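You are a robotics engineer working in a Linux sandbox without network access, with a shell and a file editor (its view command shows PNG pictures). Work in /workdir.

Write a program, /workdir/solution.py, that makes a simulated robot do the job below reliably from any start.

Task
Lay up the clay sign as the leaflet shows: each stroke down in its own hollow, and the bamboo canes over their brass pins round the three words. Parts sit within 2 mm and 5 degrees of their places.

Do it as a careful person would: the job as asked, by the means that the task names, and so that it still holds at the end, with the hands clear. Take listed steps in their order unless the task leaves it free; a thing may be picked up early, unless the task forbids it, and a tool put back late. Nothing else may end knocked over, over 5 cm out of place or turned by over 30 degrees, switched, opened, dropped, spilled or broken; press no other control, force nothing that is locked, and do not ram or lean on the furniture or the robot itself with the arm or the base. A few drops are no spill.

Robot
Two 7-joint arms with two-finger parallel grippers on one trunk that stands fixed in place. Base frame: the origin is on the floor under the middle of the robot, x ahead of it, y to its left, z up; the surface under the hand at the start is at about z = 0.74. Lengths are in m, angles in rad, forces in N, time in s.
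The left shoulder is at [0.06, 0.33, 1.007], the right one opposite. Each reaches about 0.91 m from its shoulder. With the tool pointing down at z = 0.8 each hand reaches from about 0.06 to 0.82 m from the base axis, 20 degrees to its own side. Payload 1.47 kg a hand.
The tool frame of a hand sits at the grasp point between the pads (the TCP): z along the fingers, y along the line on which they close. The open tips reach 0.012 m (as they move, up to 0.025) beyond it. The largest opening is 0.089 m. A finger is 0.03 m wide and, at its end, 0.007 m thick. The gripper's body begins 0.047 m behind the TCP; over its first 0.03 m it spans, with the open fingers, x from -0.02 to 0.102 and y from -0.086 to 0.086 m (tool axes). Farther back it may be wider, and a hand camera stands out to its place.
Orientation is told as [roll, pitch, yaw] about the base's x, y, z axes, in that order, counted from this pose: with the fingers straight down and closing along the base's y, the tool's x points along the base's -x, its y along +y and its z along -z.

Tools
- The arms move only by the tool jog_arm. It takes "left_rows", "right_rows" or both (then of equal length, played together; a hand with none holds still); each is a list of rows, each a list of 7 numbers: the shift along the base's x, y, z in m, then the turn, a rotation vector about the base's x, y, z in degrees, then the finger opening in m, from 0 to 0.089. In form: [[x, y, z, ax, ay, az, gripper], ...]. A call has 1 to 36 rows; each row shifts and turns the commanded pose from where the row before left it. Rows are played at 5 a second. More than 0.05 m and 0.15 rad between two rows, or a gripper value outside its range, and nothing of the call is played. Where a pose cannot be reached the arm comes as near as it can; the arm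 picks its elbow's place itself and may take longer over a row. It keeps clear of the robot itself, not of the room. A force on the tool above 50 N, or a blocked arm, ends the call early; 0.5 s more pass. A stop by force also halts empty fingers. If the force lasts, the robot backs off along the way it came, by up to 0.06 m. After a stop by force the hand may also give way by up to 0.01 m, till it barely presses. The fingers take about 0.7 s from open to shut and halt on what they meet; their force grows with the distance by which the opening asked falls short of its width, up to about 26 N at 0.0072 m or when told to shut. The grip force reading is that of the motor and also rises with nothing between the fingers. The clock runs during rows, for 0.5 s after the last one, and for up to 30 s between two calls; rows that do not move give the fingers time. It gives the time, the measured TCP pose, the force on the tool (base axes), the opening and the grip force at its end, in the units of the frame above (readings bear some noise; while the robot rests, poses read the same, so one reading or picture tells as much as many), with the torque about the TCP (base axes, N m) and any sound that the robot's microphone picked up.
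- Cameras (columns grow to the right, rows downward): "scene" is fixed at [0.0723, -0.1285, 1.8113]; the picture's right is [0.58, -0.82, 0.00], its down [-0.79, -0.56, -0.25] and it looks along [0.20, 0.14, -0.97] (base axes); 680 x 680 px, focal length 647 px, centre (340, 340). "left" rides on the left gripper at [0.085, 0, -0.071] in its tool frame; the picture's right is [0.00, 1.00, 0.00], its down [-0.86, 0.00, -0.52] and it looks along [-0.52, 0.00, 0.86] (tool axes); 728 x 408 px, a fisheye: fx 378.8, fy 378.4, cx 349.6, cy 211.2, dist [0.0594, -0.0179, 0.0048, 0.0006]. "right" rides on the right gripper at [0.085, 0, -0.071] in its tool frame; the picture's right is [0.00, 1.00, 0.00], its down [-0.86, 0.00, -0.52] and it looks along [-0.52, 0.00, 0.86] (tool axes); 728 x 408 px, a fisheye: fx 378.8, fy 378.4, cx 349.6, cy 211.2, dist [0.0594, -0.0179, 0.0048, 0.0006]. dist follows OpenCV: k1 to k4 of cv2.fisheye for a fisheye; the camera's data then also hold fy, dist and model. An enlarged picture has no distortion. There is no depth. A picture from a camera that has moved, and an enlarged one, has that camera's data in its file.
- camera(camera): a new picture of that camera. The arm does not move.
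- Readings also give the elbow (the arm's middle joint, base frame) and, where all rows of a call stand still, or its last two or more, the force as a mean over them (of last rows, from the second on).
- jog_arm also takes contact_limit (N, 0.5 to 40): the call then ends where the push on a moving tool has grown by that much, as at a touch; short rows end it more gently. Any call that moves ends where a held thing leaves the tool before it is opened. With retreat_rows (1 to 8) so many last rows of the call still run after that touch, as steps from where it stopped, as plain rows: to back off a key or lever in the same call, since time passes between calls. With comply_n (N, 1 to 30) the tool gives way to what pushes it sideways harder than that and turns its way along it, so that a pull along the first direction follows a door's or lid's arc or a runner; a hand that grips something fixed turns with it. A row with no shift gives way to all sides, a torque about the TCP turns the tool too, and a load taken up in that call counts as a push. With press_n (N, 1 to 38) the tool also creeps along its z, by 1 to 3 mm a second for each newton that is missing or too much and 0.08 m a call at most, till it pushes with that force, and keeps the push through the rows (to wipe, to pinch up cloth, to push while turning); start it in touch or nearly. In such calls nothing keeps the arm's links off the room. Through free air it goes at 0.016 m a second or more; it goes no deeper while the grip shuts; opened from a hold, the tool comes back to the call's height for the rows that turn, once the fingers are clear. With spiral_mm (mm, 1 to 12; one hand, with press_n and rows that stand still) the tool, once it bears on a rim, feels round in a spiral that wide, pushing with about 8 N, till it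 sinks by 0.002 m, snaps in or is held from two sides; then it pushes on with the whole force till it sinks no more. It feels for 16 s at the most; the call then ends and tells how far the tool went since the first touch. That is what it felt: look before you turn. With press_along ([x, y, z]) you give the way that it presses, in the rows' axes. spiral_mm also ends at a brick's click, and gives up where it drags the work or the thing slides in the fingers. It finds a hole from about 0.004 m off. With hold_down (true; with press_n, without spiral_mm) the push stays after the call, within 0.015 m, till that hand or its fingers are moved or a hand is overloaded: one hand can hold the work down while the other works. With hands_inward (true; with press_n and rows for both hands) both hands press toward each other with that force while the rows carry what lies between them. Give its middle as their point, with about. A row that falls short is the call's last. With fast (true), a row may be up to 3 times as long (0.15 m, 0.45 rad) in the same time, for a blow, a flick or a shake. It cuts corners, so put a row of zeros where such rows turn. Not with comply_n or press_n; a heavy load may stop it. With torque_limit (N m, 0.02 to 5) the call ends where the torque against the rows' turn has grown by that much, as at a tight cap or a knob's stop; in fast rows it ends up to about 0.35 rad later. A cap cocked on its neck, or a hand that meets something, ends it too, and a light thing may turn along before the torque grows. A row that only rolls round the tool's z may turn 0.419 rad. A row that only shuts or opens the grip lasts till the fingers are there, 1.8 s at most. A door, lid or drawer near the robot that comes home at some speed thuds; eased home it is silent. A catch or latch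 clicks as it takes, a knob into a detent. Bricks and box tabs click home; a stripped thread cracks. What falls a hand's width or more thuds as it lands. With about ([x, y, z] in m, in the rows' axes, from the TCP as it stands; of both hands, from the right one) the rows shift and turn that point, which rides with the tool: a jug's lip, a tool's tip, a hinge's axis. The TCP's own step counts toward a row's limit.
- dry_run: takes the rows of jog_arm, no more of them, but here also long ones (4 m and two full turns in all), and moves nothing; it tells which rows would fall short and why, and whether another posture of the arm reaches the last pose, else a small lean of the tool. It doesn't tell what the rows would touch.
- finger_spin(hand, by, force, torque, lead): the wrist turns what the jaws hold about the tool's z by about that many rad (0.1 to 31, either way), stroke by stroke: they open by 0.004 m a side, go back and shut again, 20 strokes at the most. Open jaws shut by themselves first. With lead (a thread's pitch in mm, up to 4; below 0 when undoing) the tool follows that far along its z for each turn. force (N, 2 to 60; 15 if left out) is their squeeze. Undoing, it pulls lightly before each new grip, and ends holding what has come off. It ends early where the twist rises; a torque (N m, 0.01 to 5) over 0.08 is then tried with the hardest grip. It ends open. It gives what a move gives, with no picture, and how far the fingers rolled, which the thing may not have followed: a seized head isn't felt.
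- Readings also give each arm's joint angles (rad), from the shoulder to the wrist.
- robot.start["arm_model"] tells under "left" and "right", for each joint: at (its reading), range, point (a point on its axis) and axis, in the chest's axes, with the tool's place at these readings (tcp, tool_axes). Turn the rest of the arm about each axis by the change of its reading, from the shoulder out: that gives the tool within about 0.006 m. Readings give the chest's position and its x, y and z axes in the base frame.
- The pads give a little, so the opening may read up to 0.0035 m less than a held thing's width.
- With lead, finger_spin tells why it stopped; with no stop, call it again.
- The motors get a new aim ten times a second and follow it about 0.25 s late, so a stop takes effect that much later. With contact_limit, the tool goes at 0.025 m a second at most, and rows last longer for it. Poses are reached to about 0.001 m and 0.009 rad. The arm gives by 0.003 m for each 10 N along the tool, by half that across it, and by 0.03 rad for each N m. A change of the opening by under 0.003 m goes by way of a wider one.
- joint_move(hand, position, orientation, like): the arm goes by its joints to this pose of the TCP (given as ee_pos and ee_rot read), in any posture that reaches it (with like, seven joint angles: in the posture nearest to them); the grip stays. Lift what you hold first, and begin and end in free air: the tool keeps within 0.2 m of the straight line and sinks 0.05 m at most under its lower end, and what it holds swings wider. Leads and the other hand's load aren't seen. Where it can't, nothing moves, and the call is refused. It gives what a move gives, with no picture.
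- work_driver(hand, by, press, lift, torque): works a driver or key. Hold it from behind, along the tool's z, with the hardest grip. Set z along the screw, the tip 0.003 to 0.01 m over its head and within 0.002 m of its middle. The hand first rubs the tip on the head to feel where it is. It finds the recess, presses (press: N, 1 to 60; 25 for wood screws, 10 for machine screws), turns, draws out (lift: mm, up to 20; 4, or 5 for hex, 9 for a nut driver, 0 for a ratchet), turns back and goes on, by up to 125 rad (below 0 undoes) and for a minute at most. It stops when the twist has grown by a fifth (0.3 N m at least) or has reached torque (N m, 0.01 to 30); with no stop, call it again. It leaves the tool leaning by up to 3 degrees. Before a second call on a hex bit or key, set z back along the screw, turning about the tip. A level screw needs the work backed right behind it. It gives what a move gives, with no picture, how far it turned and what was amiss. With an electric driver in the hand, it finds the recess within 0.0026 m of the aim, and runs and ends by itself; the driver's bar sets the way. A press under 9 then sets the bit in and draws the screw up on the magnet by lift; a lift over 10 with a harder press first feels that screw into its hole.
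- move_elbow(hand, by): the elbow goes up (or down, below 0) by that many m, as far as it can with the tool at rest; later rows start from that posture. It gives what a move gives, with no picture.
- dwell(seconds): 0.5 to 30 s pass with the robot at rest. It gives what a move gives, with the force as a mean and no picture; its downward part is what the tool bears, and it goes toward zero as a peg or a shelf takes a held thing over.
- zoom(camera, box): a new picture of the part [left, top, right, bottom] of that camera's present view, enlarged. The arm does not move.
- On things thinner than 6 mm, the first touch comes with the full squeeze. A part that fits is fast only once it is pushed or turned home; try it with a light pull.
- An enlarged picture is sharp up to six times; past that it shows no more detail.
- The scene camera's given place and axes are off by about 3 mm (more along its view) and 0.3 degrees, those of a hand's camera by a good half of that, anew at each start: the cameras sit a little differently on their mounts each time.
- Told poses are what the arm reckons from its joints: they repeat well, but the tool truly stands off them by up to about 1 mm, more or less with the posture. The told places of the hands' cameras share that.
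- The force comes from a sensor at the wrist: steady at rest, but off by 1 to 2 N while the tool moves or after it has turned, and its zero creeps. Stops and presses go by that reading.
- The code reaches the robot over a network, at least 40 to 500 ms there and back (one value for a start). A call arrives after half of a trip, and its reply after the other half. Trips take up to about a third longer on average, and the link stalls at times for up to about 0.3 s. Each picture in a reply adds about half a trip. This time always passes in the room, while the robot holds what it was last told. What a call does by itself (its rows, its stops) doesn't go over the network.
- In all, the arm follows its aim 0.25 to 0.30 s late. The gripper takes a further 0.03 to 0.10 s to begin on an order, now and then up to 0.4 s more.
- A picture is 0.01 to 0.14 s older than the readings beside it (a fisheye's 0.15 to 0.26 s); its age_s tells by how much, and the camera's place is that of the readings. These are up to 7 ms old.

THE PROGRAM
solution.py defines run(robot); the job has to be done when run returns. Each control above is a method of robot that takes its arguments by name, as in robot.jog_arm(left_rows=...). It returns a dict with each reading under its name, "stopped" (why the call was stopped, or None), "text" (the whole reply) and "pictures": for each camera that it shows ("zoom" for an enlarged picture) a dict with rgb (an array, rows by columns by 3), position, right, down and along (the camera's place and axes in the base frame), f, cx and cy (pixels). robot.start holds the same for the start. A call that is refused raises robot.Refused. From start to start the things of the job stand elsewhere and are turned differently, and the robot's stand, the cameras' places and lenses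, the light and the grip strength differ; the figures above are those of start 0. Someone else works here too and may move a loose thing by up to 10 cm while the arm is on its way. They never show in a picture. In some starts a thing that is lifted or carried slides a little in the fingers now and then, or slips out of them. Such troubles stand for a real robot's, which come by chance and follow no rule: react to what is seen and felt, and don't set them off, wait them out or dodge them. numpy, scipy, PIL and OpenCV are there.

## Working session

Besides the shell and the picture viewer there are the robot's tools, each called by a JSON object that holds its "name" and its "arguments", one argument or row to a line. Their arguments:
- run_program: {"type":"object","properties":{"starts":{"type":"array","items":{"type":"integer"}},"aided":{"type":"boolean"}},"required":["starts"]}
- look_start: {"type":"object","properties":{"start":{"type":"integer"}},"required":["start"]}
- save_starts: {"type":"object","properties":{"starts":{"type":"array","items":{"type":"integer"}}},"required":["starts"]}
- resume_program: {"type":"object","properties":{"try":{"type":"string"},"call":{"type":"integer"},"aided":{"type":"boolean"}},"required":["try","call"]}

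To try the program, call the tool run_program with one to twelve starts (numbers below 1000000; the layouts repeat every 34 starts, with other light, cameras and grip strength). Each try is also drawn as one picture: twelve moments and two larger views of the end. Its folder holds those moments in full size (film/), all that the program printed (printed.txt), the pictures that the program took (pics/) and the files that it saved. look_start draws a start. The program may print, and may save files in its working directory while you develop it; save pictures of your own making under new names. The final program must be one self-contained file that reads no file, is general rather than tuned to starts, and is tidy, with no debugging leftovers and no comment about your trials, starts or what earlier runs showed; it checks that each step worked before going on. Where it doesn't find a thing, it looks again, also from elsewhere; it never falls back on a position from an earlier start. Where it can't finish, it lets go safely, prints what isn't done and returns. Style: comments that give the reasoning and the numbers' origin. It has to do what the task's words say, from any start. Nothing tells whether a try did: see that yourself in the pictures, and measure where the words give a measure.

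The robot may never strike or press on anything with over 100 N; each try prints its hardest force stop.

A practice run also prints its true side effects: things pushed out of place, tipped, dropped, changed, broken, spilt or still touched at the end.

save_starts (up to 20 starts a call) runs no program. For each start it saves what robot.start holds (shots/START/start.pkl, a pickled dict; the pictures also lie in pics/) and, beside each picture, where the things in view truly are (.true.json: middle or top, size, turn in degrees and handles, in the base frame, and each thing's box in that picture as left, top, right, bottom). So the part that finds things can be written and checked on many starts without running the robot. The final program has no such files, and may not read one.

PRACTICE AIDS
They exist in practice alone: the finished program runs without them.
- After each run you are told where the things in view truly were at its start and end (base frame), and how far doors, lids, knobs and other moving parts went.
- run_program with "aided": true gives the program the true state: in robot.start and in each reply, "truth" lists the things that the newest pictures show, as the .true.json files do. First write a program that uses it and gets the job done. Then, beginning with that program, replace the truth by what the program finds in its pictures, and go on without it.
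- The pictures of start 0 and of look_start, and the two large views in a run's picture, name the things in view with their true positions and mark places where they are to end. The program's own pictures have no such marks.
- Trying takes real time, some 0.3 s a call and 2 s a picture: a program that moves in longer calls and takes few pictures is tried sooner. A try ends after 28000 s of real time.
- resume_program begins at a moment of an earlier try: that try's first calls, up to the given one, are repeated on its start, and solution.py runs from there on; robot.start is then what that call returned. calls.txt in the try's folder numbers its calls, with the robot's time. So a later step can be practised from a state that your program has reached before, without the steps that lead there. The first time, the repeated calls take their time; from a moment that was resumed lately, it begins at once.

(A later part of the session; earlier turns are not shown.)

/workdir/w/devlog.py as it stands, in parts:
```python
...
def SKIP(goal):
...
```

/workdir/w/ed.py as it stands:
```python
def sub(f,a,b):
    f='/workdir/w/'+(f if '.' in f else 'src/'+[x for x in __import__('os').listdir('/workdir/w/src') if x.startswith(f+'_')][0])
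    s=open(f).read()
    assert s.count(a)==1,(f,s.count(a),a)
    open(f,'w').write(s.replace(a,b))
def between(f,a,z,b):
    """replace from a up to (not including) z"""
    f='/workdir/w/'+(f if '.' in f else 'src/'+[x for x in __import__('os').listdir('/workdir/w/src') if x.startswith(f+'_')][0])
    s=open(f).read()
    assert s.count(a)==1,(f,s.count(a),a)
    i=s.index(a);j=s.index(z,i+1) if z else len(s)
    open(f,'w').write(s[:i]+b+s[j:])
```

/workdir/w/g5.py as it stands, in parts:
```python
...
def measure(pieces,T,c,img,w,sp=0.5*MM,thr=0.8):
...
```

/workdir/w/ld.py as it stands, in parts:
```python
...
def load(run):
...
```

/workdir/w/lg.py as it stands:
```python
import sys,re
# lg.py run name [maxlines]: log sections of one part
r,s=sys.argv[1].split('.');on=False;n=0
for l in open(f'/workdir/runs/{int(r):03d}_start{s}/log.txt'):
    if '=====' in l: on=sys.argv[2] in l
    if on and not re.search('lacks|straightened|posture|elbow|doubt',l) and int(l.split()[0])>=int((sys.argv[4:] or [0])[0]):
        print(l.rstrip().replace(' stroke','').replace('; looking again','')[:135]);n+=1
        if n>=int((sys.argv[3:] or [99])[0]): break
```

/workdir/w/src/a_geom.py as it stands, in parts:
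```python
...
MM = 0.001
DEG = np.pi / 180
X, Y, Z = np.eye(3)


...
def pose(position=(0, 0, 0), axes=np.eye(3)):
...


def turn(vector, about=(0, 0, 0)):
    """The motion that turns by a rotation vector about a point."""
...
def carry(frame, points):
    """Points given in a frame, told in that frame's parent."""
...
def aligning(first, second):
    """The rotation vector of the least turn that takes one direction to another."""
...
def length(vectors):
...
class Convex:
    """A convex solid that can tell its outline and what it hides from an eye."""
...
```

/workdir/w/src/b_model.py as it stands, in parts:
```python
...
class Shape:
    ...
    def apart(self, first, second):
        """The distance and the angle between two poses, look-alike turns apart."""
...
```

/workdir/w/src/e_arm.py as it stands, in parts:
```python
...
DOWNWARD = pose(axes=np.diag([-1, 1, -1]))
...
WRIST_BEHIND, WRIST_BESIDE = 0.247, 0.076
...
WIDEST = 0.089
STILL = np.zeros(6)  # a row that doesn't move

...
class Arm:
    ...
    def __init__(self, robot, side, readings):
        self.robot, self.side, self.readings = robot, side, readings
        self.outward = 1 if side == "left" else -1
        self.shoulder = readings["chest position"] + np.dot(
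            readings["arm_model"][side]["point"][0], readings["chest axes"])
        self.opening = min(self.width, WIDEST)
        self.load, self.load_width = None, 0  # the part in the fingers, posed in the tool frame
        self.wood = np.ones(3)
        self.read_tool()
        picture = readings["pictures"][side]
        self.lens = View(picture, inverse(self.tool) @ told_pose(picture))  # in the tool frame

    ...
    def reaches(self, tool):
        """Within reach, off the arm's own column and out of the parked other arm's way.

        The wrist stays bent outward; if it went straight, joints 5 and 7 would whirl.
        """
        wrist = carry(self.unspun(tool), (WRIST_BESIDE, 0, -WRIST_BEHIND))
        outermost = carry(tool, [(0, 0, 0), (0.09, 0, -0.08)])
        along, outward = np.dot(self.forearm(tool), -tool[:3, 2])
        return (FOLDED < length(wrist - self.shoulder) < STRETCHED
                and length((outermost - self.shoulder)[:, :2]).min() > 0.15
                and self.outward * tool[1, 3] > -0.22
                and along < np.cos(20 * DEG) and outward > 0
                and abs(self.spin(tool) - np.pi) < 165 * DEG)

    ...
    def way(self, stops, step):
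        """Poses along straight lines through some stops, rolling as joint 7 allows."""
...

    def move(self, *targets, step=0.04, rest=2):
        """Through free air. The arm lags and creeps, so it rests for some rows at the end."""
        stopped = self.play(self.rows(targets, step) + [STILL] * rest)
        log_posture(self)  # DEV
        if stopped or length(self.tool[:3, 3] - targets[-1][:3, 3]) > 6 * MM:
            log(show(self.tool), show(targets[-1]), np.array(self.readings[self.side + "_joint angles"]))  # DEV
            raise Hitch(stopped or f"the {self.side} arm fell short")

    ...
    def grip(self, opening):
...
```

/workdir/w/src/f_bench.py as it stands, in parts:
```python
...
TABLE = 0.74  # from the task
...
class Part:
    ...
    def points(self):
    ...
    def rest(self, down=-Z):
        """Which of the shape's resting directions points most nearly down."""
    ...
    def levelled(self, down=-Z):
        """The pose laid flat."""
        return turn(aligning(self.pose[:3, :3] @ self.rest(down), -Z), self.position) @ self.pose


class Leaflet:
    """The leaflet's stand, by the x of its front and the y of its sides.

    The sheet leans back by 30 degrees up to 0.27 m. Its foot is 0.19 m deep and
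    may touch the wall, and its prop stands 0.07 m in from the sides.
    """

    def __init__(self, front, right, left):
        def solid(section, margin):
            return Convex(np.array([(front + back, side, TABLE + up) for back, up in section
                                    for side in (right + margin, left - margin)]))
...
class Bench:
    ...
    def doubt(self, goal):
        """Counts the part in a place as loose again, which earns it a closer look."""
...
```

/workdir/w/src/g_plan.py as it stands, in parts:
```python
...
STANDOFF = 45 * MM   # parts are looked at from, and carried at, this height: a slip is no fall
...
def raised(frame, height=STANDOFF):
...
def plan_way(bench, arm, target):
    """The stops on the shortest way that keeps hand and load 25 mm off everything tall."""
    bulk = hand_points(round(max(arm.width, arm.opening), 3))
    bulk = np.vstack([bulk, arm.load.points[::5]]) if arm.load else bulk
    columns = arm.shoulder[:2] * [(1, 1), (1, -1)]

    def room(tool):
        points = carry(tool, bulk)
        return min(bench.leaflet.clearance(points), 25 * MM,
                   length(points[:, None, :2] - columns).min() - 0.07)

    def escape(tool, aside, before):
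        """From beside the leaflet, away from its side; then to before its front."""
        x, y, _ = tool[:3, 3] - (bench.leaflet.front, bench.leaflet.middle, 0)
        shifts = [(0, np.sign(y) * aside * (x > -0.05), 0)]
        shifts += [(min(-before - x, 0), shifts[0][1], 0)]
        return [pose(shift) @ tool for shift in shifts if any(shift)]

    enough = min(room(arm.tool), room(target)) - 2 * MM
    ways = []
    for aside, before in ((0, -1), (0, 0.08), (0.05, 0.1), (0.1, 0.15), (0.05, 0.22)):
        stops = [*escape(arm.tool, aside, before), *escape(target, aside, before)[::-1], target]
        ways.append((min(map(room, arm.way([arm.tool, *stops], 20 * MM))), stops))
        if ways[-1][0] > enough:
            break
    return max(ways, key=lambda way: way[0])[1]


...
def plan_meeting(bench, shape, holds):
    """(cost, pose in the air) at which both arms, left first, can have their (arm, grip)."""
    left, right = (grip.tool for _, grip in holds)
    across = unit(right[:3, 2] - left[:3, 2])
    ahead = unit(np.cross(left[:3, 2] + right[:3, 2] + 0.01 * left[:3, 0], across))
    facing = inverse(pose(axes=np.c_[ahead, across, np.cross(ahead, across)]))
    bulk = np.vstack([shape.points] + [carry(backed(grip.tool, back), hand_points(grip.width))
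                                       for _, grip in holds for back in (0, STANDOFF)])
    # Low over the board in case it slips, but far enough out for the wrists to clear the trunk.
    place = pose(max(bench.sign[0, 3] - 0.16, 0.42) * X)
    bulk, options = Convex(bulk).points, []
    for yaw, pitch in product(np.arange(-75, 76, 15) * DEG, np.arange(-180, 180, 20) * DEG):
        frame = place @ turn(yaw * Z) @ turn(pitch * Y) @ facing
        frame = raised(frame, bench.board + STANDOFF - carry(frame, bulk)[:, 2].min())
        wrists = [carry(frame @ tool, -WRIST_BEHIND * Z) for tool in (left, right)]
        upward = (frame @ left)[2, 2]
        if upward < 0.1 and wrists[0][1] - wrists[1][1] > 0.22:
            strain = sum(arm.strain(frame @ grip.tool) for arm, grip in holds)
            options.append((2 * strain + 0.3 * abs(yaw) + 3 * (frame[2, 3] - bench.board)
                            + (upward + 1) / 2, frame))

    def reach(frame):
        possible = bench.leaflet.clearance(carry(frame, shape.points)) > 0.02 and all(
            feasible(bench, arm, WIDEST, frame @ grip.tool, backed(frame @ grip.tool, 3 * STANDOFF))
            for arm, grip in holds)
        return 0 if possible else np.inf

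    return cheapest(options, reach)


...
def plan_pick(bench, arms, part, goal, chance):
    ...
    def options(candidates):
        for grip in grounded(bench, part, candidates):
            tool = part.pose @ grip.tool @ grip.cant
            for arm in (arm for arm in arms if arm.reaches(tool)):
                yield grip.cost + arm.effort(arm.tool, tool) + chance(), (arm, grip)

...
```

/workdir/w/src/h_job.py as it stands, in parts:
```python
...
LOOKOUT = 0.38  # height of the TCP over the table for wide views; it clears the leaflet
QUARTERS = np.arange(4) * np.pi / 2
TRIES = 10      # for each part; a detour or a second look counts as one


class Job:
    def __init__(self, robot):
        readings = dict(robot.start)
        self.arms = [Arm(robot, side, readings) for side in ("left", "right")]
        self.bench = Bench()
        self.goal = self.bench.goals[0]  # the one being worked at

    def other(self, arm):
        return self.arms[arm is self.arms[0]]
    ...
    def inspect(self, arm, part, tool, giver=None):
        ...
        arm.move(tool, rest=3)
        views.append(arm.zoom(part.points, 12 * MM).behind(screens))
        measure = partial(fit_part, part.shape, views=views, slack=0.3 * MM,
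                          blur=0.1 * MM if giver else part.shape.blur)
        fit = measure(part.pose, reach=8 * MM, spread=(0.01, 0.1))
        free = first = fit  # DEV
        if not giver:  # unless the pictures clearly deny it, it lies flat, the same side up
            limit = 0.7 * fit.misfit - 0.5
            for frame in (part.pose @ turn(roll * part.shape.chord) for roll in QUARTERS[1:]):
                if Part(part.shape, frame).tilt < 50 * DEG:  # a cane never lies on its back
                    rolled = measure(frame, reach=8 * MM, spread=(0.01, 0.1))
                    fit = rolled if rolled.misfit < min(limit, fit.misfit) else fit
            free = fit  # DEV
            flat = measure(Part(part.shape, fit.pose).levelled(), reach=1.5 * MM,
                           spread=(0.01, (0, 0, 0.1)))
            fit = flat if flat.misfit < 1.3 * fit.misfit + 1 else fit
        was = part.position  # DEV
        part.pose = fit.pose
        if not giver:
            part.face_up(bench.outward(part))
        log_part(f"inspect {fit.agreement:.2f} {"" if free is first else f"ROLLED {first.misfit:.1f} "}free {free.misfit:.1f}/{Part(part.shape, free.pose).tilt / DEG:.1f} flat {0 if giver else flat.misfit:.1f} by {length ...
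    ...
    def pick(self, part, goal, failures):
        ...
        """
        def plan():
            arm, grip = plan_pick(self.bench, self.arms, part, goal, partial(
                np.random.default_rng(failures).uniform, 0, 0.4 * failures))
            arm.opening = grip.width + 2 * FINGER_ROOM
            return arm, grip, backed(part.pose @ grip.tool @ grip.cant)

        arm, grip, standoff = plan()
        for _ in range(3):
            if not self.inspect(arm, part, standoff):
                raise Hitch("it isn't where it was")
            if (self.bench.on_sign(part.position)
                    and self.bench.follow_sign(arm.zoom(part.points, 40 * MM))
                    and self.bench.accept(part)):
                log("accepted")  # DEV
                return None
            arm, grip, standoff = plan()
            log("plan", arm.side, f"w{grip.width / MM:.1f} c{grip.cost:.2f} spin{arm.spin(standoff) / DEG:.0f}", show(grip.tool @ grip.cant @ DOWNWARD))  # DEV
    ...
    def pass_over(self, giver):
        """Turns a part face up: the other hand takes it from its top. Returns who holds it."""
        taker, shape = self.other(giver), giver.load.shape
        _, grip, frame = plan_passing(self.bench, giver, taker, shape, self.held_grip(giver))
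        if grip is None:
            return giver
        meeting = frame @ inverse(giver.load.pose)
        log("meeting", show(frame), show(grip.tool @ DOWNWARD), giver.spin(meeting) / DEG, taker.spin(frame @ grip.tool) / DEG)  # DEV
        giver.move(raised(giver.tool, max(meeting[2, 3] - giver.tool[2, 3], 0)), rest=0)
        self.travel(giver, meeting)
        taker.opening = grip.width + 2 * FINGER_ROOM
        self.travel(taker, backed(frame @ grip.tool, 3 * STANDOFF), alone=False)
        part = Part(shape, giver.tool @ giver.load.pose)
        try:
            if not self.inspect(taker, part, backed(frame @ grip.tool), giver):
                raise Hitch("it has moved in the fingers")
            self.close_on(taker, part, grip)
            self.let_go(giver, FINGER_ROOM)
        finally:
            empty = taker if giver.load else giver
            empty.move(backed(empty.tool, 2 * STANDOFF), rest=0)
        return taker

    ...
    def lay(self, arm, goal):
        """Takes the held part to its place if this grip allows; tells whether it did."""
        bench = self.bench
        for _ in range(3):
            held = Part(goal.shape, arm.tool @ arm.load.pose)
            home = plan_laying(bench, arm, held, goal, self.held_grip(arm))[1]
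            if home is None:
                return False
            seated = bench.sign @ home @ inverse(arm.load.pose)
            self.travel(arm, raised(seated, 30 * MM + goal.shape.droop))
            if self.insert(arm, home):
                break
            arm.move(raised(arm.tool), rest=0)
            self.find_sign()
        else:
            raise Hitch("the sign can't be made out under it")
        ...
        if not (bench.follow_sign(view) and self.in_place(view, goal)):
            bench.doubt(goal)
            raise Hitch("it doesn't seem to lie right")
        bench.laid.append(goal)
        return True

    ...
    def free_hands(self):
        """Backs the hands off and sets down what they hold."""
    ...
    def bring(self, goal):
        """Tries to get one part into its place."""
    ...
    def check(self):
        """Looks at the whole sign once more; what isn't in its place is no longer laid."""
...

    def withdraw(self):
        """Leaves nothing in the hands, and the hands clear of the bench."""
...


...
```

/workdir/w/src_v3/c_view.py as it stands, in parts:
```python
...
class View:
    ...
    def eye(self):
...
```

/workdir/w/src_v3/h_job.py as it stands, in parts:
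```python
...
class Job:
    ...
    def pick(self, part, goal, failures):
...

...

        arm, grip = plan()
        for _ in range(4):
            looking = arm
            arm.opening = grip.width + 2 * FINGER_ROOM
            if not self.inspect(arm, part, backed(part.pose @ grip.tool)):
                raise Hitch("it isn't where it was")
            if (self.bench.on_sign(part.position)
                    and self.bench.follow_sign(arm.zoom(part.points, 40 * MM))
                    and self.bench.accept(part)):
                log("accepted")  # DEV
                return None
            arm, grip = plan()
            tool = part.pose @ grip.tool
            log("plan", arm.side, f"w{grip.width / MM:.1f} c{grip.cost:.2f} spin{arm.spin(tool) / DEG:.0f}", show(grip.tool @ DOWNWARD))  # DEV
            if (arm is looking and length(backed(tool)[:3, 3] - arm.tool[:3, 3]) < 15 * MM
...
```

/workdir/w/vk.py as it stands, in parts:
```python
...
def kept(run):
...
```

```bash
cd /workdir/w && for s in 58 56 50 63 103 55 30 26 13 6 28 0; do echo "== $s"; grep -E '!!!|STOPPED|SOUND' ../runs/013_start$s/log.txt | grep -v 'real\|laid up' | sed 's/; looking again//; s/ stroke//' | cut -c1-110; done; python lg.py 13.13 'short blue' 60
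```

```text
== 58
148 !!! short green: neither hand can reach it
604 !!! short cane: it isn't where it was
== 56
== 50
665 !!! short cane: it isn't where it was
== 63
== 103
369 !!! short blue: it has moved in the fingers
439 !!! short blue: something is in the fingers' way
462 !!! short blue: it isn't where it was
== 55
== 30
368 !!! curved red: it isn't where it was
== 26
536 !!! long cane: it slipped out of the fingers
669 !!! Not in place: short cane
== 13
747 !!! short blue: it isn't where it was
== 6
136 !!! short green: it isn't where it was
== 28
540 !!! short cane: the right arm fell short
558 !!! short cane: the right arm fell short
575 !!! short cane: the right arm fell short
592 !!! short cane: the right arm fell short
609 !!! short cane: the right arm fell short
627 !!! short cane: the right arm fell short
646 !!! short cane: the right arm fell short
670 !!! short cane: the right arm fell short
688 !!! short cane: the right arm fell short
706 !!! short cane: the right arm fell short
829 !!! short cane: the right arm fell short
846 !!! short cane: the right arm fell short
863 !!! short cane: the right arm fell short
880 !!! short cane: the right arm fell short
884 !!! Not in place: short cane
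== 0
219 !!! curved blue: it doesn't seem to lie right
263 ===== short blue try 0
274 inspect 0.80 free 6.6/0.1 flat 6.6 by 4  [491.3 -142 753.1 0 0 -153.9] err [0.5 1.2 -0.9] tilt 0 #58
274 plan right w12.3 c1.04 spin308 [5.4 4.2 23.2 0 0 -130.6]
281 closed 12.8 of 12.3 [-0.2 -0.5 -0.3 -0.3 0.1 0]
286 sight s0.97/236 p0.97/36 2.2 1.2 moved [-0.5 -0.1 0 0 0 -0.4] true [0.5 0.2 -1] tilt 1 #59
291 tap  short -0.2 [-0.4 -0.6 0.2 -0.2 0.2 -0.1]
296 in place? short blue p0.77/39 gap 0.3 #60
739 ===== short blue try 0
747 inspect 0.04 free 35.0/0.1 flat 34.2 by 6  [494.2 135 758.6 0 0 -87.5] err [-0.8 -9.8 -10.4] tilt 83 #123
747 !!! short blue: it isn't where it was
752 found short blue [496.2 143.8 760.8 97.5 13.3 78.4] err [1.1 -1.5 -8.1] tilt 83 #125
752 ===== short blue try 1
761 inspect 0.94 free 3.0/24.3 flat 13.8 by 7  [494.7 145.5 767.6 95.2 10.7 77.1] err [-0.4 0.2 -1.4] tilt 83 #127
761 plan right w14.0 c1.43 spin300 [4.5 29.7 0 -90 0 34.6]
776 inspect 0.95 ROLLED 7.4 free 2.0/23.5 flat 13.9 by 3  [495.6 148.5 767.4 93.9 11.3 74.5] err [0.5 3.3 -1.6] tilt 83 #130
776 plan right w14.0 c1.43 spin305 [4.5 29.7 0 -90 0 34.6]
787 closed 14.1 of 14.0 [-0.4 0.3 -0.8 -0.1 -0.2 0.3]
788 meeting [420 0 839.9 56.4 -13 155.5] [-7.2 -9 23.2 0 0 49.4] 171.9714206238816 174.38700832182957
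802 inspect 0.95 free 2.3/56.0 flat 0.0 by 4  [424.5 -0.9 839.4 55.5 -11 156.2] err [1.7 0 -0.7] tilt 124 #133
808 closed 10.8 of 10.4 [0.2 -0.6 0 0.1 0 -0.1]
812 set down at [348 160 751.1 0 0 162.1]
826 ===== short blue try 1
832 inspect 0.86 free 4.9/0.3 flat 5.3 by 1  [347.5 158.5 753.1 0 0 164.3] err [0.8 0.4 0.1] tilt 180 #135
832 plan left w12.3 c1.04 spin129 [4.7 4.9 23.2 0 0 34.6]
841 closed 12.8 of 12.3 [0 -0.3 -0.3 0 0.3 -0.2]
846 sight s0.77/109 p0.79/95 7.1 5.8 moved [0.5 -0.1 0 0 0 1.6] true [-0.6 -1.5 0.2] tilt 179 #136
851 tap  short 5.4 [-0.8 0.3 -5.4 -0.3 -0.3 0]
852 sight s0.82/109 p0.86/93 4.8 4.2 moved [0 -0.1 0 0 0 0.9] true [-1.3 -1.4 -0.1] tilt 179 #137
857 tap  short -0.2 [0 -0.1 0.2 0 0.1 -0.2]
862 in place? short blue p0.86/72 gap 0.5 #138
866 in place? short green p0.93/56 gap 1.4 #140
866 in place? curved blue p0.72/71 gap 1.5 #140
866 in place? long cane p0.78/458 gap 1.5 #140
866 in place? angled green p0.92/96 gap 1.8 #140
873 !!! real 1052 cpu 97 pictures 140
873 !!! The sign is laid up.
```

```bash
cd /workdir/w && tail -n 32 ../runs/013_start26/log.txt | cut -c1-150; echo; grep -n 'doubt bamboo\|forgets\|found short cane' ../runs/013_start28/log.txt | cut -c1-170 | head -30
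```

```text
564 closed 12.0 of 12.0 [-0.5 0.8 -0.4 0.1 0.2 0]
568 sight s0.91/155 p0.86/140 3.5 3.0 moved [0.6 -0.2 0 0 0 0.2]  #107
575 tap  short 1.1 [0.5 0.2 -1.1 -0.3 0.1 -0.1]
579 ===== long cane try 0
583 elbow right 0.7 -> 0.7
585 inspect 0.88 free 3.4/0.3 flat 3.1 by 3  [268.2 106.3 753.9 0 0 -89.8]  #110
585 plan right w12.0 c0.29 spin155 [-17.2 0 21.2 0 0 0]
591 closed 12.4 of 12.0 [-0.1 -1.1 0.2 0.1 -0.3 0.1]
596 sight s0.85/62 p0.93/169 2.9 2.8 moved [0.1 0 0 0 0 0]  #111
602 tap  short 1.8 [0.7 0.3 -1.8 0.3 0.1 0]
613 in place? short cane p0.83/167 gap 2.1 #114
613 in place? long cane p0.76/563 gap 2.6 #114
613 ===== short cane try 0
619 inspect 0.85 free 4.7/1.8 flat 4.4 by 1  [475.6 -79.2 760.7 0 0 0.4] err [-0.4 -0.2 0.7] tilt 0 #116
619 accepted
619 ===== long cane try 0
630 inspect 0.93 free 2.7/4.9 flat 3.4 by 1  [412.5 110.2 760.4 0 0 -90.1]  #119
630 accepted
638 in place? short cane p0.82/167 gap 2.0 #122
638 in place? long cane p0.74/555 gap 2.5 #122
638 ===== short cane try 0
644 inspect 0.86 free 3.9/2.1 flat 4.5 by 1  [475.3 -79.4 760.8 0 0 0.3] err [-0.7 -0.4 0.8] tilt 0 #124
644 accepted
644 ===== long cane try 0
655 inspect 0.94 free 2.6/4.9 flat 2.8 by 1  [412.5 110.1 760.4 0 0 -90.1]  #127
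655 accepted
663 in place? short green stroke p0.91/55 gap 1.3 #130
663 in place? short blue stroke p0.64/59 gap 0.7 #130
663 in place? short cane p0.83/167 gap 2.2 #130
663 in place? long cane p0.76/544 gap 2.5 #130
669 !!! real 945 cpu 65 pictures 130
669 !!! Not in place: short cane
```

```bash
cd /workdir/w && awk '$1>=505 && $1<=562' ../runs/013_start28/log.txt | cut -c1-220; cat > t28.py <<'EOF'
import pickle,sys,numpy as np
r,s=sys.argv[1].split('.')
K=pickle.load(open(f'/workdir/runs/{int(r):03d}_start{s}/kept.pkl','rb'));last=None
for k in K:
    for t in k['truth']:
        if sys.argv[2] in t['name']:
            v=(tuple(t['centre']),t['tilt'],t['yaw'])
            if last is None or np.abs(np.subtract(v[0],last[0])).max()>0.0015 or abs(v[1]-last[1])>2: print(round(k['time']),k['tag'],k['shape'],v,'#',k['views'][-1][0][-1]);last=v
EOF
python t28.py 13.13 'short blue'; cat > t29.py <<'EOF'
import pickle,sys,numpy as np
r,s=sys.argv[1].split('.')
T=pickle.load(open(f'/workdir/runs/{int(r):03d}_start{s}/track.pkl','rb'))
for k,kw,x in T:
    if float(sys.argv[2])<=x['time']<=float(sys.argv[3]):
        t=[l for l in x['text'].split('\n') if not l.startswith(('left_','right_','time','chest'))]
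        print(round(x['time'],1),k,{a:(len(b) if isinstance(b,list) else b) for a,b in kw.items()},' '.join(t)[:400])
EOF
python t29.py 13.28 530 541
```

```text
506 inspect 0.95 free 2.2/0.2 flat 2.2 by 6  [361 15.8 754.9 0 0 -90.2] err [0 -0.2 1.9] tilt 0 #84
506 plan left w12.0 c0.80 spin221 [33.3 0 21.2 0 0 -180]
514 closed 12.0 of 12.0 [-0.1 -0.3 -0.3 0.1 -0.1 0.2]
520 sight s0.90/237 p0.85/124 5.8 5.5 moved [0.6 -0.2 0 0 0 0.2] true [0.1 0.4 1.4] tilt 0 #85
526 tap  short 0.4 [0.3 -0.3 -0.4 0 -0.1 -0.1]
532 in place? short cane p0.92/154 gap 0.5 #86
532 ===== short cane try 0
540 [160.1 154.7 825 165.4 4.9 105.3] [157.7 163.7 822.3 165.2 5.2 106.9] [ 0.7  0.4  0.8  2.1 -0.7  0.9  0.1]
540 !!! short cane: the right arm fell short; looking again
548 lacks [] #88
548 ===== short cane try 1
558 [149.9 145.5 823.7 164.8 2.6 97.6] [145.1 163.7 817.6 164.9 3.2 101] [ 0.7  0.4  0.9  2.1 -0.8  0.9  0.3]
558 !!! short cane: the right arm fell short; looking again
28 wide None ((0.491, -0.144, 0.753), 0, -154.0) # 8
286 sight short blue stroke ((0.498, 0.134, 0.791), 1, -89.0) # 59
296 seated short blue stroke ((0.497, 0.133, 0.76), 0, -90.0) # 60
554 seated short cane ((0.499, 0.133, 0.76), 0, -90.0) # 94
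704 inspect long cane ((0.494, 0.145, 0.769), 83, 55.0) # 112
802 inspect short blue stroke ((0.423, -0.001, 0.84), 124, -108.0) # 133
832 inspect short blue stroke ((0.347, 0.158, 0.753), 180, -112.0) # 135
846 sight short blue stroke ((0.5, 0.132, 0.79), 179, -7.0) # 136
862 seated short blue stroke ((0.499, 0.134, 0.76), 180, -4.0) # 138Traceback (most recent call last):
  File "/workdir/w/t29.py", line 5, in <module>
    if float(sys.argv[2])<=x['time']<=float(sys.argv[3]):
                           ~^^^^^^^^
KeyError: 'time'
```

```bash
cd /workdir/w && sed -i "s/^for k,kw,x in T:/now=0\nfor k,kw,x in T:\n    now=x['time']=x.get('time',now)/" t29.py && python t29.py 13.28 533 541; awk '$1>=550 && $1<=740' ../runs/013_start13/log.txt | cut -c1-160
```

```text
535.2 jog_arm {'left_rows': 9} left joints allow a turn about the tool's z of: [4.538, -4.363]
540.1 jog_arm {'right_rows': 18} right hand out of reach, approached as far as the arm can: row 16 (row 16: the arm would meet the other arm; short by 0.009 m and 0.035 rad) right joints allow a turn about the tool's z of: [1.047, -3.491]
550 tap  short 1.5 [0 -0.4 -1.5 0.5 -0.1 -0.4]
554 in place? short cane p0.93/166 gap 0.3 #94
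554 ===== short cane try 0
562 inspect 0.89 free 3.9/3.0 flat 4.1 by 3  [215.6 -156.6 745.1 -90 0 89.4] err [0.6 0.4 -0.9] tilt 90 #96
562 plan left w14.0 c3.46 spin199 [27.7 -26.3 0 90 0 0]
569 closed 14.1 of 14.0 [0 0.2 -0.1 0 -0.2 0.3]
571 meeting [420 0 833.3 -45.1 -40.2 -179.8] [-11.1 0 21.2 0 0 0] 188.44721528313605 170.38795005802123
584 inspect 0.88 free 4.8/57.1 flat 0.0 by 2  [419.3 -1.3 834.7 -44.4 -40.6 -179.6] err [-0.7 -0.3 0.7] tilt 57 #98
590 closed 12.3 of 12.0 [-0.1 0.1 -0.6 0.2 0.3 -0.2]
600 sight s0.90/130 p0.92/165 3.2 2.8 moved [-0.3 0 0 0 0 0] true [0.2 0 0.4] tilt 0 #99
606 tap  short 1.0 [1 -0.4 -1 0.1 0 0.4]
611 in place? short cane p0.93/294 gap 0.7 #100
611 ===== long cane try 0
617 inspect 0.90 free 2.7/0.5 flat 3.1 by 3  [315.2 163 754.2 0 0 -89.8]  #102
617 plan right w12.0 c0.29 spin152 [17.2 0 21.2 0 0 0]
624 closed 12.1 of 12.0 [-0.3 0 -0.6 -0.4 0.3 0.1]
628 sight s0.84/147 p0.87/148 3.2 2.9 moved [0 -0.1 0 0 0 0.1]  #103
634 tap  short 1.1 [0.6 0 -1.1 0 0.1 -0.2]
639 in place? long cane p0.77/155 gap 1.4 #104
639 ===== long cane try 0
645 inspect 0.90 ROLLED 12.7 free 3.8/0.5 flat 3.8 by 1  [209.9 139.8 746.6 -90 0 90.8]  #106
645 plan right w14.0 c2.19 spin159 [-51.7 -24.6 0 -90 0 -180]
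651 inspect 0.92 free 3.4/2.5 flat 3.6 by 0  [210.1 139.7 746.5 -90 0 90.8]  #108
651 plan right w14.0 c2.26 spin159 [-51.7 -24.7 0 -90 0 -180]
659 closed 14.1 of 14.0 [0 0.6 0 0.2 0.2 0]
660 meeting [420 0 924.3 -44.9 40.6 0.2] [0 0 21.2 0 0 -180] 184.73156158420372 178.02164467822433
673 inspect 0.89 free 3.7/56.9 flat 0.0 by 2  [421.4 2.1 923.1 -45.8 40.3 0.8]  #110
680 closed 12.3 of 12.0 [0.6 0 0.1 -0.2 -0.1 -0.2]
684 set down at [348 160 752.3 0 0 93.7]
699 ===== long cane try 0
704 inspect 0.88 free 4.1/0.9 flat 4.0 by 0  [347.6 159.7 752.9 0 0 93.8]  #112
704 plan left w12.0 c0.29 spin53 [-17.2 0 21.2 0 0 -180]
709 inspect 0.91 free 3.3/0.7 flat 3.2 by 0  [347.4 159.8 752.9 0 0 93.8]  #114
709 plan left w12.0 c0.29 spin53 [-17.2 0 21.2 0 0 -180]
716 closed 12.1 of 12.0 [-0.3 0.7 -0.2 0.2 0.2 -0.2]
719 sight s0.91/93 p0.90/143 3.4 2.7 moved [0 0 0 0 0 -0.1]  #115
725 tap  short 1.7 [0.1 0.2 -1.7 0.2 -0.4 -0.2]
733 in place? angled green stroke p0.91/95 gap 2.0 #118
733 in place? long green stroke p0.95/55 gap 1.6 #118
733 in place? angled blue stroke p0.70/96 gap 0.7 #118
733 in place? curved blue stroke p0.75/71 gap 1.5 #118
733 in place? short blue stroke p0.41/59 gap 7.8 #118
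733 in place? long cane p0.78/460 gap 1.6 #118
733 ===== angled green stroke try 0
739 inspect 0.95 free 1.6/0.3 flat 2.3 by 1  [454.3 303.2 759.2 0 0 -89.6] err [-0.7 1.1 -0.8] tilt 0 #120
739 accepted
739 ===== short blue stroke try 0
```

```bash
cd /workdir/w && cat > t30.py <<'EOF'
from core import *
T=pickle.load(open('/workdir/runs/013_start13/track.pkl','rb'))
prev=None
for k,kw,x in T:
    if 'time' not in x or 'left_ee_pos' not in x: continue
    if 680<=x['time']<=700 and 'left_rows' in kw:
        tool=pose(prev['left_ee_pos'],Rotation.from_euler('xyz',prev['left_ee_rot']).as_matrix())@DOWNWARD
        out=[]
        for row in np.array(kw['left_rows']):
            tool=pose(row[:3])@turn(row[3:6]*DEG,tool[:3,3])@tool
            e=carry(tool,[(.196,0,.028),(-.196,0,.028)]);out.append(np.rint(e[e[:,2].argmin()]*1000).astype(int).tolist())
        print(round(x['time']),out if len(out)<25 else out[::2])
    prev=x
EOF
python t30.py | cut -c1-700; grep -n 'long cane' ../runs/013_start13/log.txt | head -3 | cut -c1-150
```

```text
690 [[554, 32, 776], [541, 67, 765], [528, 102, 759], [514, 138, 756], [500, 172, 757], [484, 205, 761], [467, 235, 768], [449, 263, 776], [429, 288, 784], [408, 310, 793], [385, 328, 800], [360, 343, 805], [335, 356, 807], [335, 356, 807], [335, 356, 807]]
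694 [[335, 356, 802], [335, 356, 798], [335, 356, 793], [335, 356, 789], [335, 356, 784], [335, 356, 779], [335, 356, 775], [335, 356, 770], [335, 356, 766], [335, 356, 761], [335, 356, 756], [335, 356, 752]]
696 [[337, 355, 749], [336, 355, 748], [336, 355, 747], [336, 355, 746], [336, 355, 744], [336, 356, 743], [336, 356, 742], [336, 356, 741], [336, 356, 740], [336, 356, 738], [336, 356, 737], [335, 356, 736]]
697 [[361, -35, 746], [361, -35, 746]]
698 [[361, -35, 757], [361, -35, 768], [361, -35, 779], [361, -35, 790]]
699 [[360, -35, 792]]
12:49 doubt bamboo [203.6 142.  750.1] (1.69, 'long cane', 0.71, 7) (1.58, 'long cane', 0.7, 82) #21
142:611 ===== long cane try 0
148:639 in place? long cane p0.77/155 gap 1.4 #104
```

```bash
cd /workdir/w && grep leaflet ../runs/013_start58/log.txt; python lg.py 13.58 'short green' 30; python lg.py 13.103 'short blue' 40; python lg.py 13.0 'curved blue' 20
```

```text
44 leaflet [ 117.  -210.8  212.6]
139 ===== short green try 0
148 inspect 0.96 free 1.3/4.4 flat 2.9 by 3  [724.8 458.5 744.1 -3.6 -2.4 -49.6] err [2.8 0.5 -2.9] tilt 0 #41
148 !!! short green: neither hand can reach it
164 ===== short green try 1
175 inspect 0.94 free 1.8/10.5 flat 2.4 by 1  [723 458.3 746.4 0 0 131] err [1 0.3 -0.6] tilt 0 #47
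175 plan left w10.9 c2.95 spin341 [3.8 -35.5 22.9 -10 0 -90]
182 closed 11.2 of 10.9 [0.2 -0.3 -0.5 -0.2 0.3 0.4]
184 set down at [408 328 752.1 0 0 175.6]
196 ===== short green try 1
202 inspect 0.86 free 3.9/1.7 flat 4.5 by 2  [409 327.8 753.5 0 0 176.2] err [0 0.8 0.5] tilt 0 #49
202 plan left w10.9 c0.34 spin272 [0 5.9 23.2 0 0 -90]
209 closed 11.2 of 10.9 [0.4 0.4 0 -0.4 -0.1 -0.4]
214 sight s0.98/226 p1.00/47 0.4 0.2 moved [0.2 0 0 0 0 0] true [-0.3 0.1 -0.1] tilt 1 #50
219 tap  short -0.1 [0.8 0 0.1 -0.1 -0.3 0.1]
224 in place? short green p0.91/75 gap 0.2 #51
318 ===== short blue try 0
330 inspect 0.72 free 9.3/28.9 flat 18.6 by 3  [429.9 -303.2 744.1 93.6 63.3 -5] err [1.8 -0.2 -0.7] tilt 90 #60
330 plan right w14.0 c3.75 spin184 [-32.2 4.9 0 90 0 -145.4]
336 inspect 0.79 free 7.7/29.6 flat 19.7 by 0  [429.7 -303.1 744.2 89.8 64.1 -7.6] err [1.6 -0.1 -0.5] tilt 90 #62
336 plan right w14.0 c3.82 spin186 [-32.3 5 0 90 0 -145.4]
344 closed 14.0 of 14.0 [-0.4 -0.5 -0.5 -0.2 0.2 0]
346 meeting [420 0 813.9 47.9 6 156.1] [8.1 7.2 23.2 0 0 -145.4] 331.1470605459058 29.720977363555317
367 inspect 0.51 free 17.7/47.6 flat 0.0 by 2  [420.1 -0.7 814.2 47.2 7 156.6] err [-1.6 -1.8 0.2] tilt 48 #64
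369 !!! short blue: it has moved in the fingers
369 set down at [408 220 749.8 90 34.6 171.6]
392 ===== short blue try 1
406 inspect 0.79 free 6.1/14.2 flat 11.1 by 11  [402.6 221.9 747.4 -89.6 -35.2 174.5] err [-4.2 0.9 -3.8] tilt 90 #66
406 plan left w14.0 c3.25 spin171 [16.3 -20.6 0 90 0 29.4]
414 closed 14.0 of 14.0 [0.4 0.5 0.7 0 -0.3 0]
416 meeting [420 0 835 -16.1 -55.9 142.1] [-11.6 10.4 23.1 0 0 -48.1] 188.7967671204912 246.09920549932423
432 inspect 0.79 free 7.9/51.5 flat 0.0 by 4  [422.8 2.9 837.3 4.6 -58.7 117.4] err [-1.1 -0.2 2.1] tilt 122 #68
439 !!! short blue: something is in the fingers' way
439 set down at [408 220 749.8 -90 -49.4 -155.9]
454 ===== short blue try 2
462 inspect 0.39 free 16.7/14.9 flat 19.7 by 5  [407.9 221.7 746.3 90 34.6 -156.2] err [-2.9 -1.2 -4.6] tilt 90 #70
462 !!! short blue: it isn't where it was
467 found short blue [411.5 219.8 745.3 75.3 31.9 12.9] err [0.3 -3.3 -5.6] tilt 90 #72
467 ===== short blue try 3
475 inspect 0.81 free 5.1/1.1 flat 5.2 by 7  [410.9 222.9 751.1 -90 -49.4 23.6] err [-0.3 -0.2 0] tilt 90 #74
475 plan left w14.0 c0.55 spin320 [23.4 -6.3 0 90 0 49.4]
488 inspect 0.97 free 2.1/0.3 flat 2.0 by 2  [412.4 223.3 750.8 -90 -49.4 23.4] err [1.3 0.3 -0.4] tilt 90 #76
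488 plan left w14.0 c0.42 spin321 [22.1 -7.8 0 90 0 49.4]
497 closed 14.0 of 14.0 [-0.5 -0.2 0.3 -0.1 0.2 0]
499 meeting [420 0 839.6 15.1 -56.1 105] [-17.9 -18.6 23.2 0 0 49.4] 188.38284219042063 171.38578796365977
515 inspect 0.83 free 5.4/56.3 flat 0.0 by 1  [420 -0.2 839.7 12.9 -56.7 106.1] err [0.1 -0.3 0.5] tilt 57 #78
522 closed 7.6 of 6.6 [-0.5 0 -0.8 0.3 -0.1 0.2]
528 set down at [408 220 752 0 0 112.8]
542 ===== short blue try 3
555 inspect 0.88 free 3.9/1.6 flat 4.5 by 1  [407.4 220.3 752.6 0 0 117.3] err [-0.5 0.1 -0.4] tilt 0 #80
555 plan left w12.3 c1.09 spin191 [6.4 6 23.2 0 0 34.6]
563 closed 12.8 of 12.3 [-0.3 -0.5 -0.6 -0.4 -0.2 0.3]
570 sight s0.90/283 p0.90/98 3.4 2.8 moved [0.5 -0.2 0 0 0 1.2] true [0.6 0.1 -0.6] tilt 1 #81
577 tap  short -0.9 [0 0.2 0.9 -0.1 -0.2 0.1]
583 in place? short blue p0.90/71 gap 1.0 #82
185 ===== curved blue try 0
191 inspect 0.86 free 5.3/0.5 flat 5.3 by 1  [516.1 419.9 753 0 0 107.5] err [-0.3 -0.4 0] tilt 0 #51
191 plan left w13.4 c1.07 spin122 [8.7 -6.3 23.2 0 0 142.9]
196 inspect 0.86 free 5.3/0.6 flat 5.3 by 0  [515.9 420.1 753.2 0 0 107.5] err [-0.5 -0.2 0.2] tilt 0 #53
196 plan left w13.4 c1.07 spin122 [6.6 -4.7 23.2 0 0 142.9]
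202 closed 14.0 of 13.4 [0.6 -0.3 -0.2 0.1 0.1 -0.3]
210 sight s0.93/265 p0.91/34 4.5 4.5 moved [-0.2 -0.2 0 0 0 0.1] true [0.5 -1 -0.3] tilt 1 #54
214 tap  short -0.8 [-0.5 0.3 0.8 0.1 0.1 0.1]
219 in place? curved blue p0.82/60 gap 4.5 #55
219 !!! curved blue: it doesn't seem to lie right
219 ===== curved blue try 1
228 inspect 0.81 free 6.2/9.4 flat 15.7 by 2  [459.7 82.3 762.7 -1.6 9.3 -91.2] err [0.1 1.2 0.6] tilt 6 #57
228 plan left w13.4 c1.07 spin265 [4.5 -3.1 23.2 0 0 142.9]
234 inspect 0.79 free 7.3/6.2 flat 12.8 by 1  [459.6 81.7 763.2 1 6.2 -91.7] err [0 0.6 1.2] tilt 6 #60
234 plan left w13.4 c1.07 spin267 [4.5 -3.1 23.2 0 0 142.9]
245 closed 14.0 of 13.4 [-0.2 -0.2 -0.1 -0.1 0.2 -0.1]
247 sight s0.98/265 p0.95/43 2.1 1.6 moved [0.3 0 0 0 0 0.2] true [0.4 -0.4 0.7] tilt 2 #62
252 tap  short 1.3 [0.2 -0.1 -1.3 -0.1 0.2 0.2]
256 in place? curved blue p0.89/61 gap 0.7 #63
```

```bash
cd /workdir/w && cp -r src src_v4 && cat > e12.py <<'EOF'
from ed import *
sub('e','''        """Within reach, off the arm's own column and out of the parked other arm's way.
''','''        """Within reach, off the arms' columns and out of the parked other arm's way.
''')
sub('e','''        outermost = carry(tool, [(0, 0, 0), (0.09, 0, -0.08)])
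''','''        outermost = carry(tool, [(0, 0, 0), (0.09, 0, -0.08), -WRIST_BEHIND * Z])[:, :2]
        least = [(0.15, 0.15, 0), (0.13, 0.13, 0.2)]  # for fingers, camera and wrist
''')
sub('e','''                and length((outermost - self.shoulder)[:, :2]).min() > 0.15
''','''                and (length(outermost - self.columns[:, None]) > least).all()
''')
sub('e','''        self.opening = min(self.width, WIDEST)
        self.load,''','''        self.columns = self.shoulder[:2] * [(1, 1), (1, -1)]  # its own, and the other arm's
        self.opening = min(self.width, WIDEST)
        self.load,''')
sub('e','''    def move(self, *targets, step=0.04, rest=2):''','''    def move(self, *targets, step=STRIDE, rest=2):''')
sub('e','''STILL = np.zeros(6)''','''STRIDE = 0.04  # a row through free air
STILL = np.zeros(6)''')
sub('g','''    """The stops on the shortest way that keeps hand and load 25 mm off everything tall."""
''','''    """The shortest way that keeps hand and load 25 mm off everything tall, and from dipping."""
''')
sub('g','''    columns = arm.shoulder[:2] * [(1, 1), (1, -1)]
''','')
sub('g','''points[:, None, :2] - columns)''','''points[:, None, :2] - arm.columns)''')
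sub('g','''    return max(ways, key=lambda way: way[0])[1]
''','''    way = arm.way([arm.tool, *max(ways, key=lambda way: way[0])[1]], STRIDE)
    lows = [carry(tool, bulk)[:, 2].min() for tool in way]
    floor = min(lows[0], lows[-1], TABLE + 2 * STANDOFF)
    return [raised(tool, max(floor - low, 0)) for tool, low in zip(way, lows)][1:]
''')
sub('g','''        frame = raised(frame, bench.board + STANDOFF - carry(frame, bulk)[:, 2].min())
''','''        frame = raised(frame, floor - carry(frame, bulk)[:, 2].min())
''')
sub('g','''    bulk, options = Convex(bulk).points, []
''','''    floor = bench.board + STANDOFF + shape.droop
    bulk, options = Convex(bulk).points, []
''')
sub('h','''        giver.move(raised(giver.tool, max(meeting[2, 3] - giver.tool[2, 3], 0)), rest=0)
''','')
# look-alikes
sub('f','''        return turn(aligning(self.pose[:3, :3] @ self.rest(down), -Z), self.position) @ self.pose
''','''        return turn(aligning(self.pose[:3, :3] @ self.rest(down), -Z), self.position) @ self.pose

    def look_alikes(self):
        """The other ways of lying that look much the same from afar: rolled, or end for end."""
        middle, found = (self.points.min(0) + self.points.max(0)) / 2, [self.levelled()]
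        for yaw, roll in product((0, np.pi), QUARTERS):
            other = Part(self.shape,
                         turn(yaw * Z, middle) @ found[0] @ turn(roll * self.shape.chord))
            if (other.tilt < 50 * DEG and not (yaw and other.rest()[2])
                    and all(self.shape.apart(other.levelled(), frame)[1] > 0.5 for frame in found)):
                found.append(other.levelled())
        return found[1:]
''')
sub('h','''QUARTERS = np.arange(4) * np.pi / 2
''','')
sub('a','''X, Y, Z = np.eye(3)
''','''QUARTERS = np.arange(4) * np.pi / 2
X, Y, Z = np.eye(3)
''')
sub('h','''            for frame in (part.pose @ turn(roll * part.shape.chord) for roll in QUARTERS[1:]):
                if Part(part.shape, frame).tilt < 50 * DEG:  # a cane never lies on its back
                    rolled = measure(frame, reach=8 * MM, spread=(0.01, 0.1))
                    fit = rolled if rolled.misfit < min(limit, fit.misfit) else fit
''','''            for frame in part.look_alikes():
                other = measure(frame, reach=8 * MM, spread=(0.01, 0.1))
                fit = other if other.misfit < min(limit, fit.misfit) else fit
''')
# final check
sub('h','''        self.goal = self.bench.goals[0]  # the one being worked at
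''','''        self.goal = self.bench.goals[0]  # the one being worked at
        self.checked = False  # whether the sign was looked over since anything was touched
''')
sub('h','''        tool = part.pose @ grip.tool @ grip.cant
        ease =''','''        self.checked = False
        tool = part.pose @ grip.tool @ grip.cant
        ease =''')
sub('h','''                bench.doubt(goal)

    def work''','''                bench.doubt(goal)
        self.checked = True

    def work''')
between('h','''        for _ in range(3):
            for goal in self.bench.goals:''','''    def withdraw''','''        for _ in range(4):
            for goal in self.bench.goals:
                if SKIP(goal): continue  # DEV
                if goal not in self.bench.laid:
                    self.bring(goal)
            if not self.bench.laid: break  # DEV
            if self.checked and all(goal in self.bench.laid or SKIP(goal) for goal in self.bench.goals): break  # DEV
            if self.checked and len(self.bench.laid) == len(self.bench.goals):
                break
            self.free_hands()
            self.check()

''')
EOF
python e12.py; cat vk.py | head -40
```

```text
from core import *
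import sys,pickle,json,os
def named(n): return n and [s for s in SHAPES if s.name==n][0]
def folder(run):
    r,s=str(run).split('.');return f'/workdir/runs/{int(r):03d}_start{s}'
def kept(run):
    d=folder(run)
    K=pickle.load(open(d+'/kept.pkl','rb'))
    J={}
    for f in glob.glob(d+'/pics/*.json'):
        if 'true' in f: continue
        j=json.load(open(f));J[(tuple(np.round(j['position'],4)),j['cx'],j['cy'],j.get('age_s'))]=f[:-4]+'png'
    def view(m):
        (pic,mount,wood,tool,width,n),screens=m
        f=J[(tuple(np.round(pic['position'],4)),pic['cx'],pic['cy'],pic['age_s'])]
        v=View(dict(pic,rgb=cv2.imread(f)[:,:,::-1]),mount if np.ndim(mount)==2 else told_pose(pic)@pose(mount),wood);v.screens=[Screen(p,Convex(P),d) for p,P,d in screens];v.tool=tool;v.n=n;v.width=width;v.file=f
        return v
    for k in K:
        k['shape']=named(k['shape']);k['n']=k['views'][-1][0][5];k['get']=lambda k=k:[view(m) for m in k['views']]
    return K
if __name__=='__main__':
    # vk.py ncols size  run:n|tag,... [full]
    ims=[];lab=[];size=int(sys.argv[2])
    for a in sys.argv[3:]:
      if ':' not in a: continue
      run,sel=a.split(':');sel=sel.split(',')
      for k in kept(run):
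        if str(k['n']) in sel or k['tag'] in sel:
            for v in k['get']():
                if k['shape']: ims.append(draw(v,k['shape'],k['prior' if 'prior' in sys.argv else 'pose'],size=size,crop='full' not in sys.argv))
                else: ims.append(cv2.resize(np.clip(v.rgb,0,255).astype(np.uint8),None,fx=size/728,fy=size/728,interpolation=cv2.INTER_AREA))
                lab.append(f"{run}:{v.n} {k['tag']}")
    mont(ims,int(sys.argv[1]),labels=lab)
```

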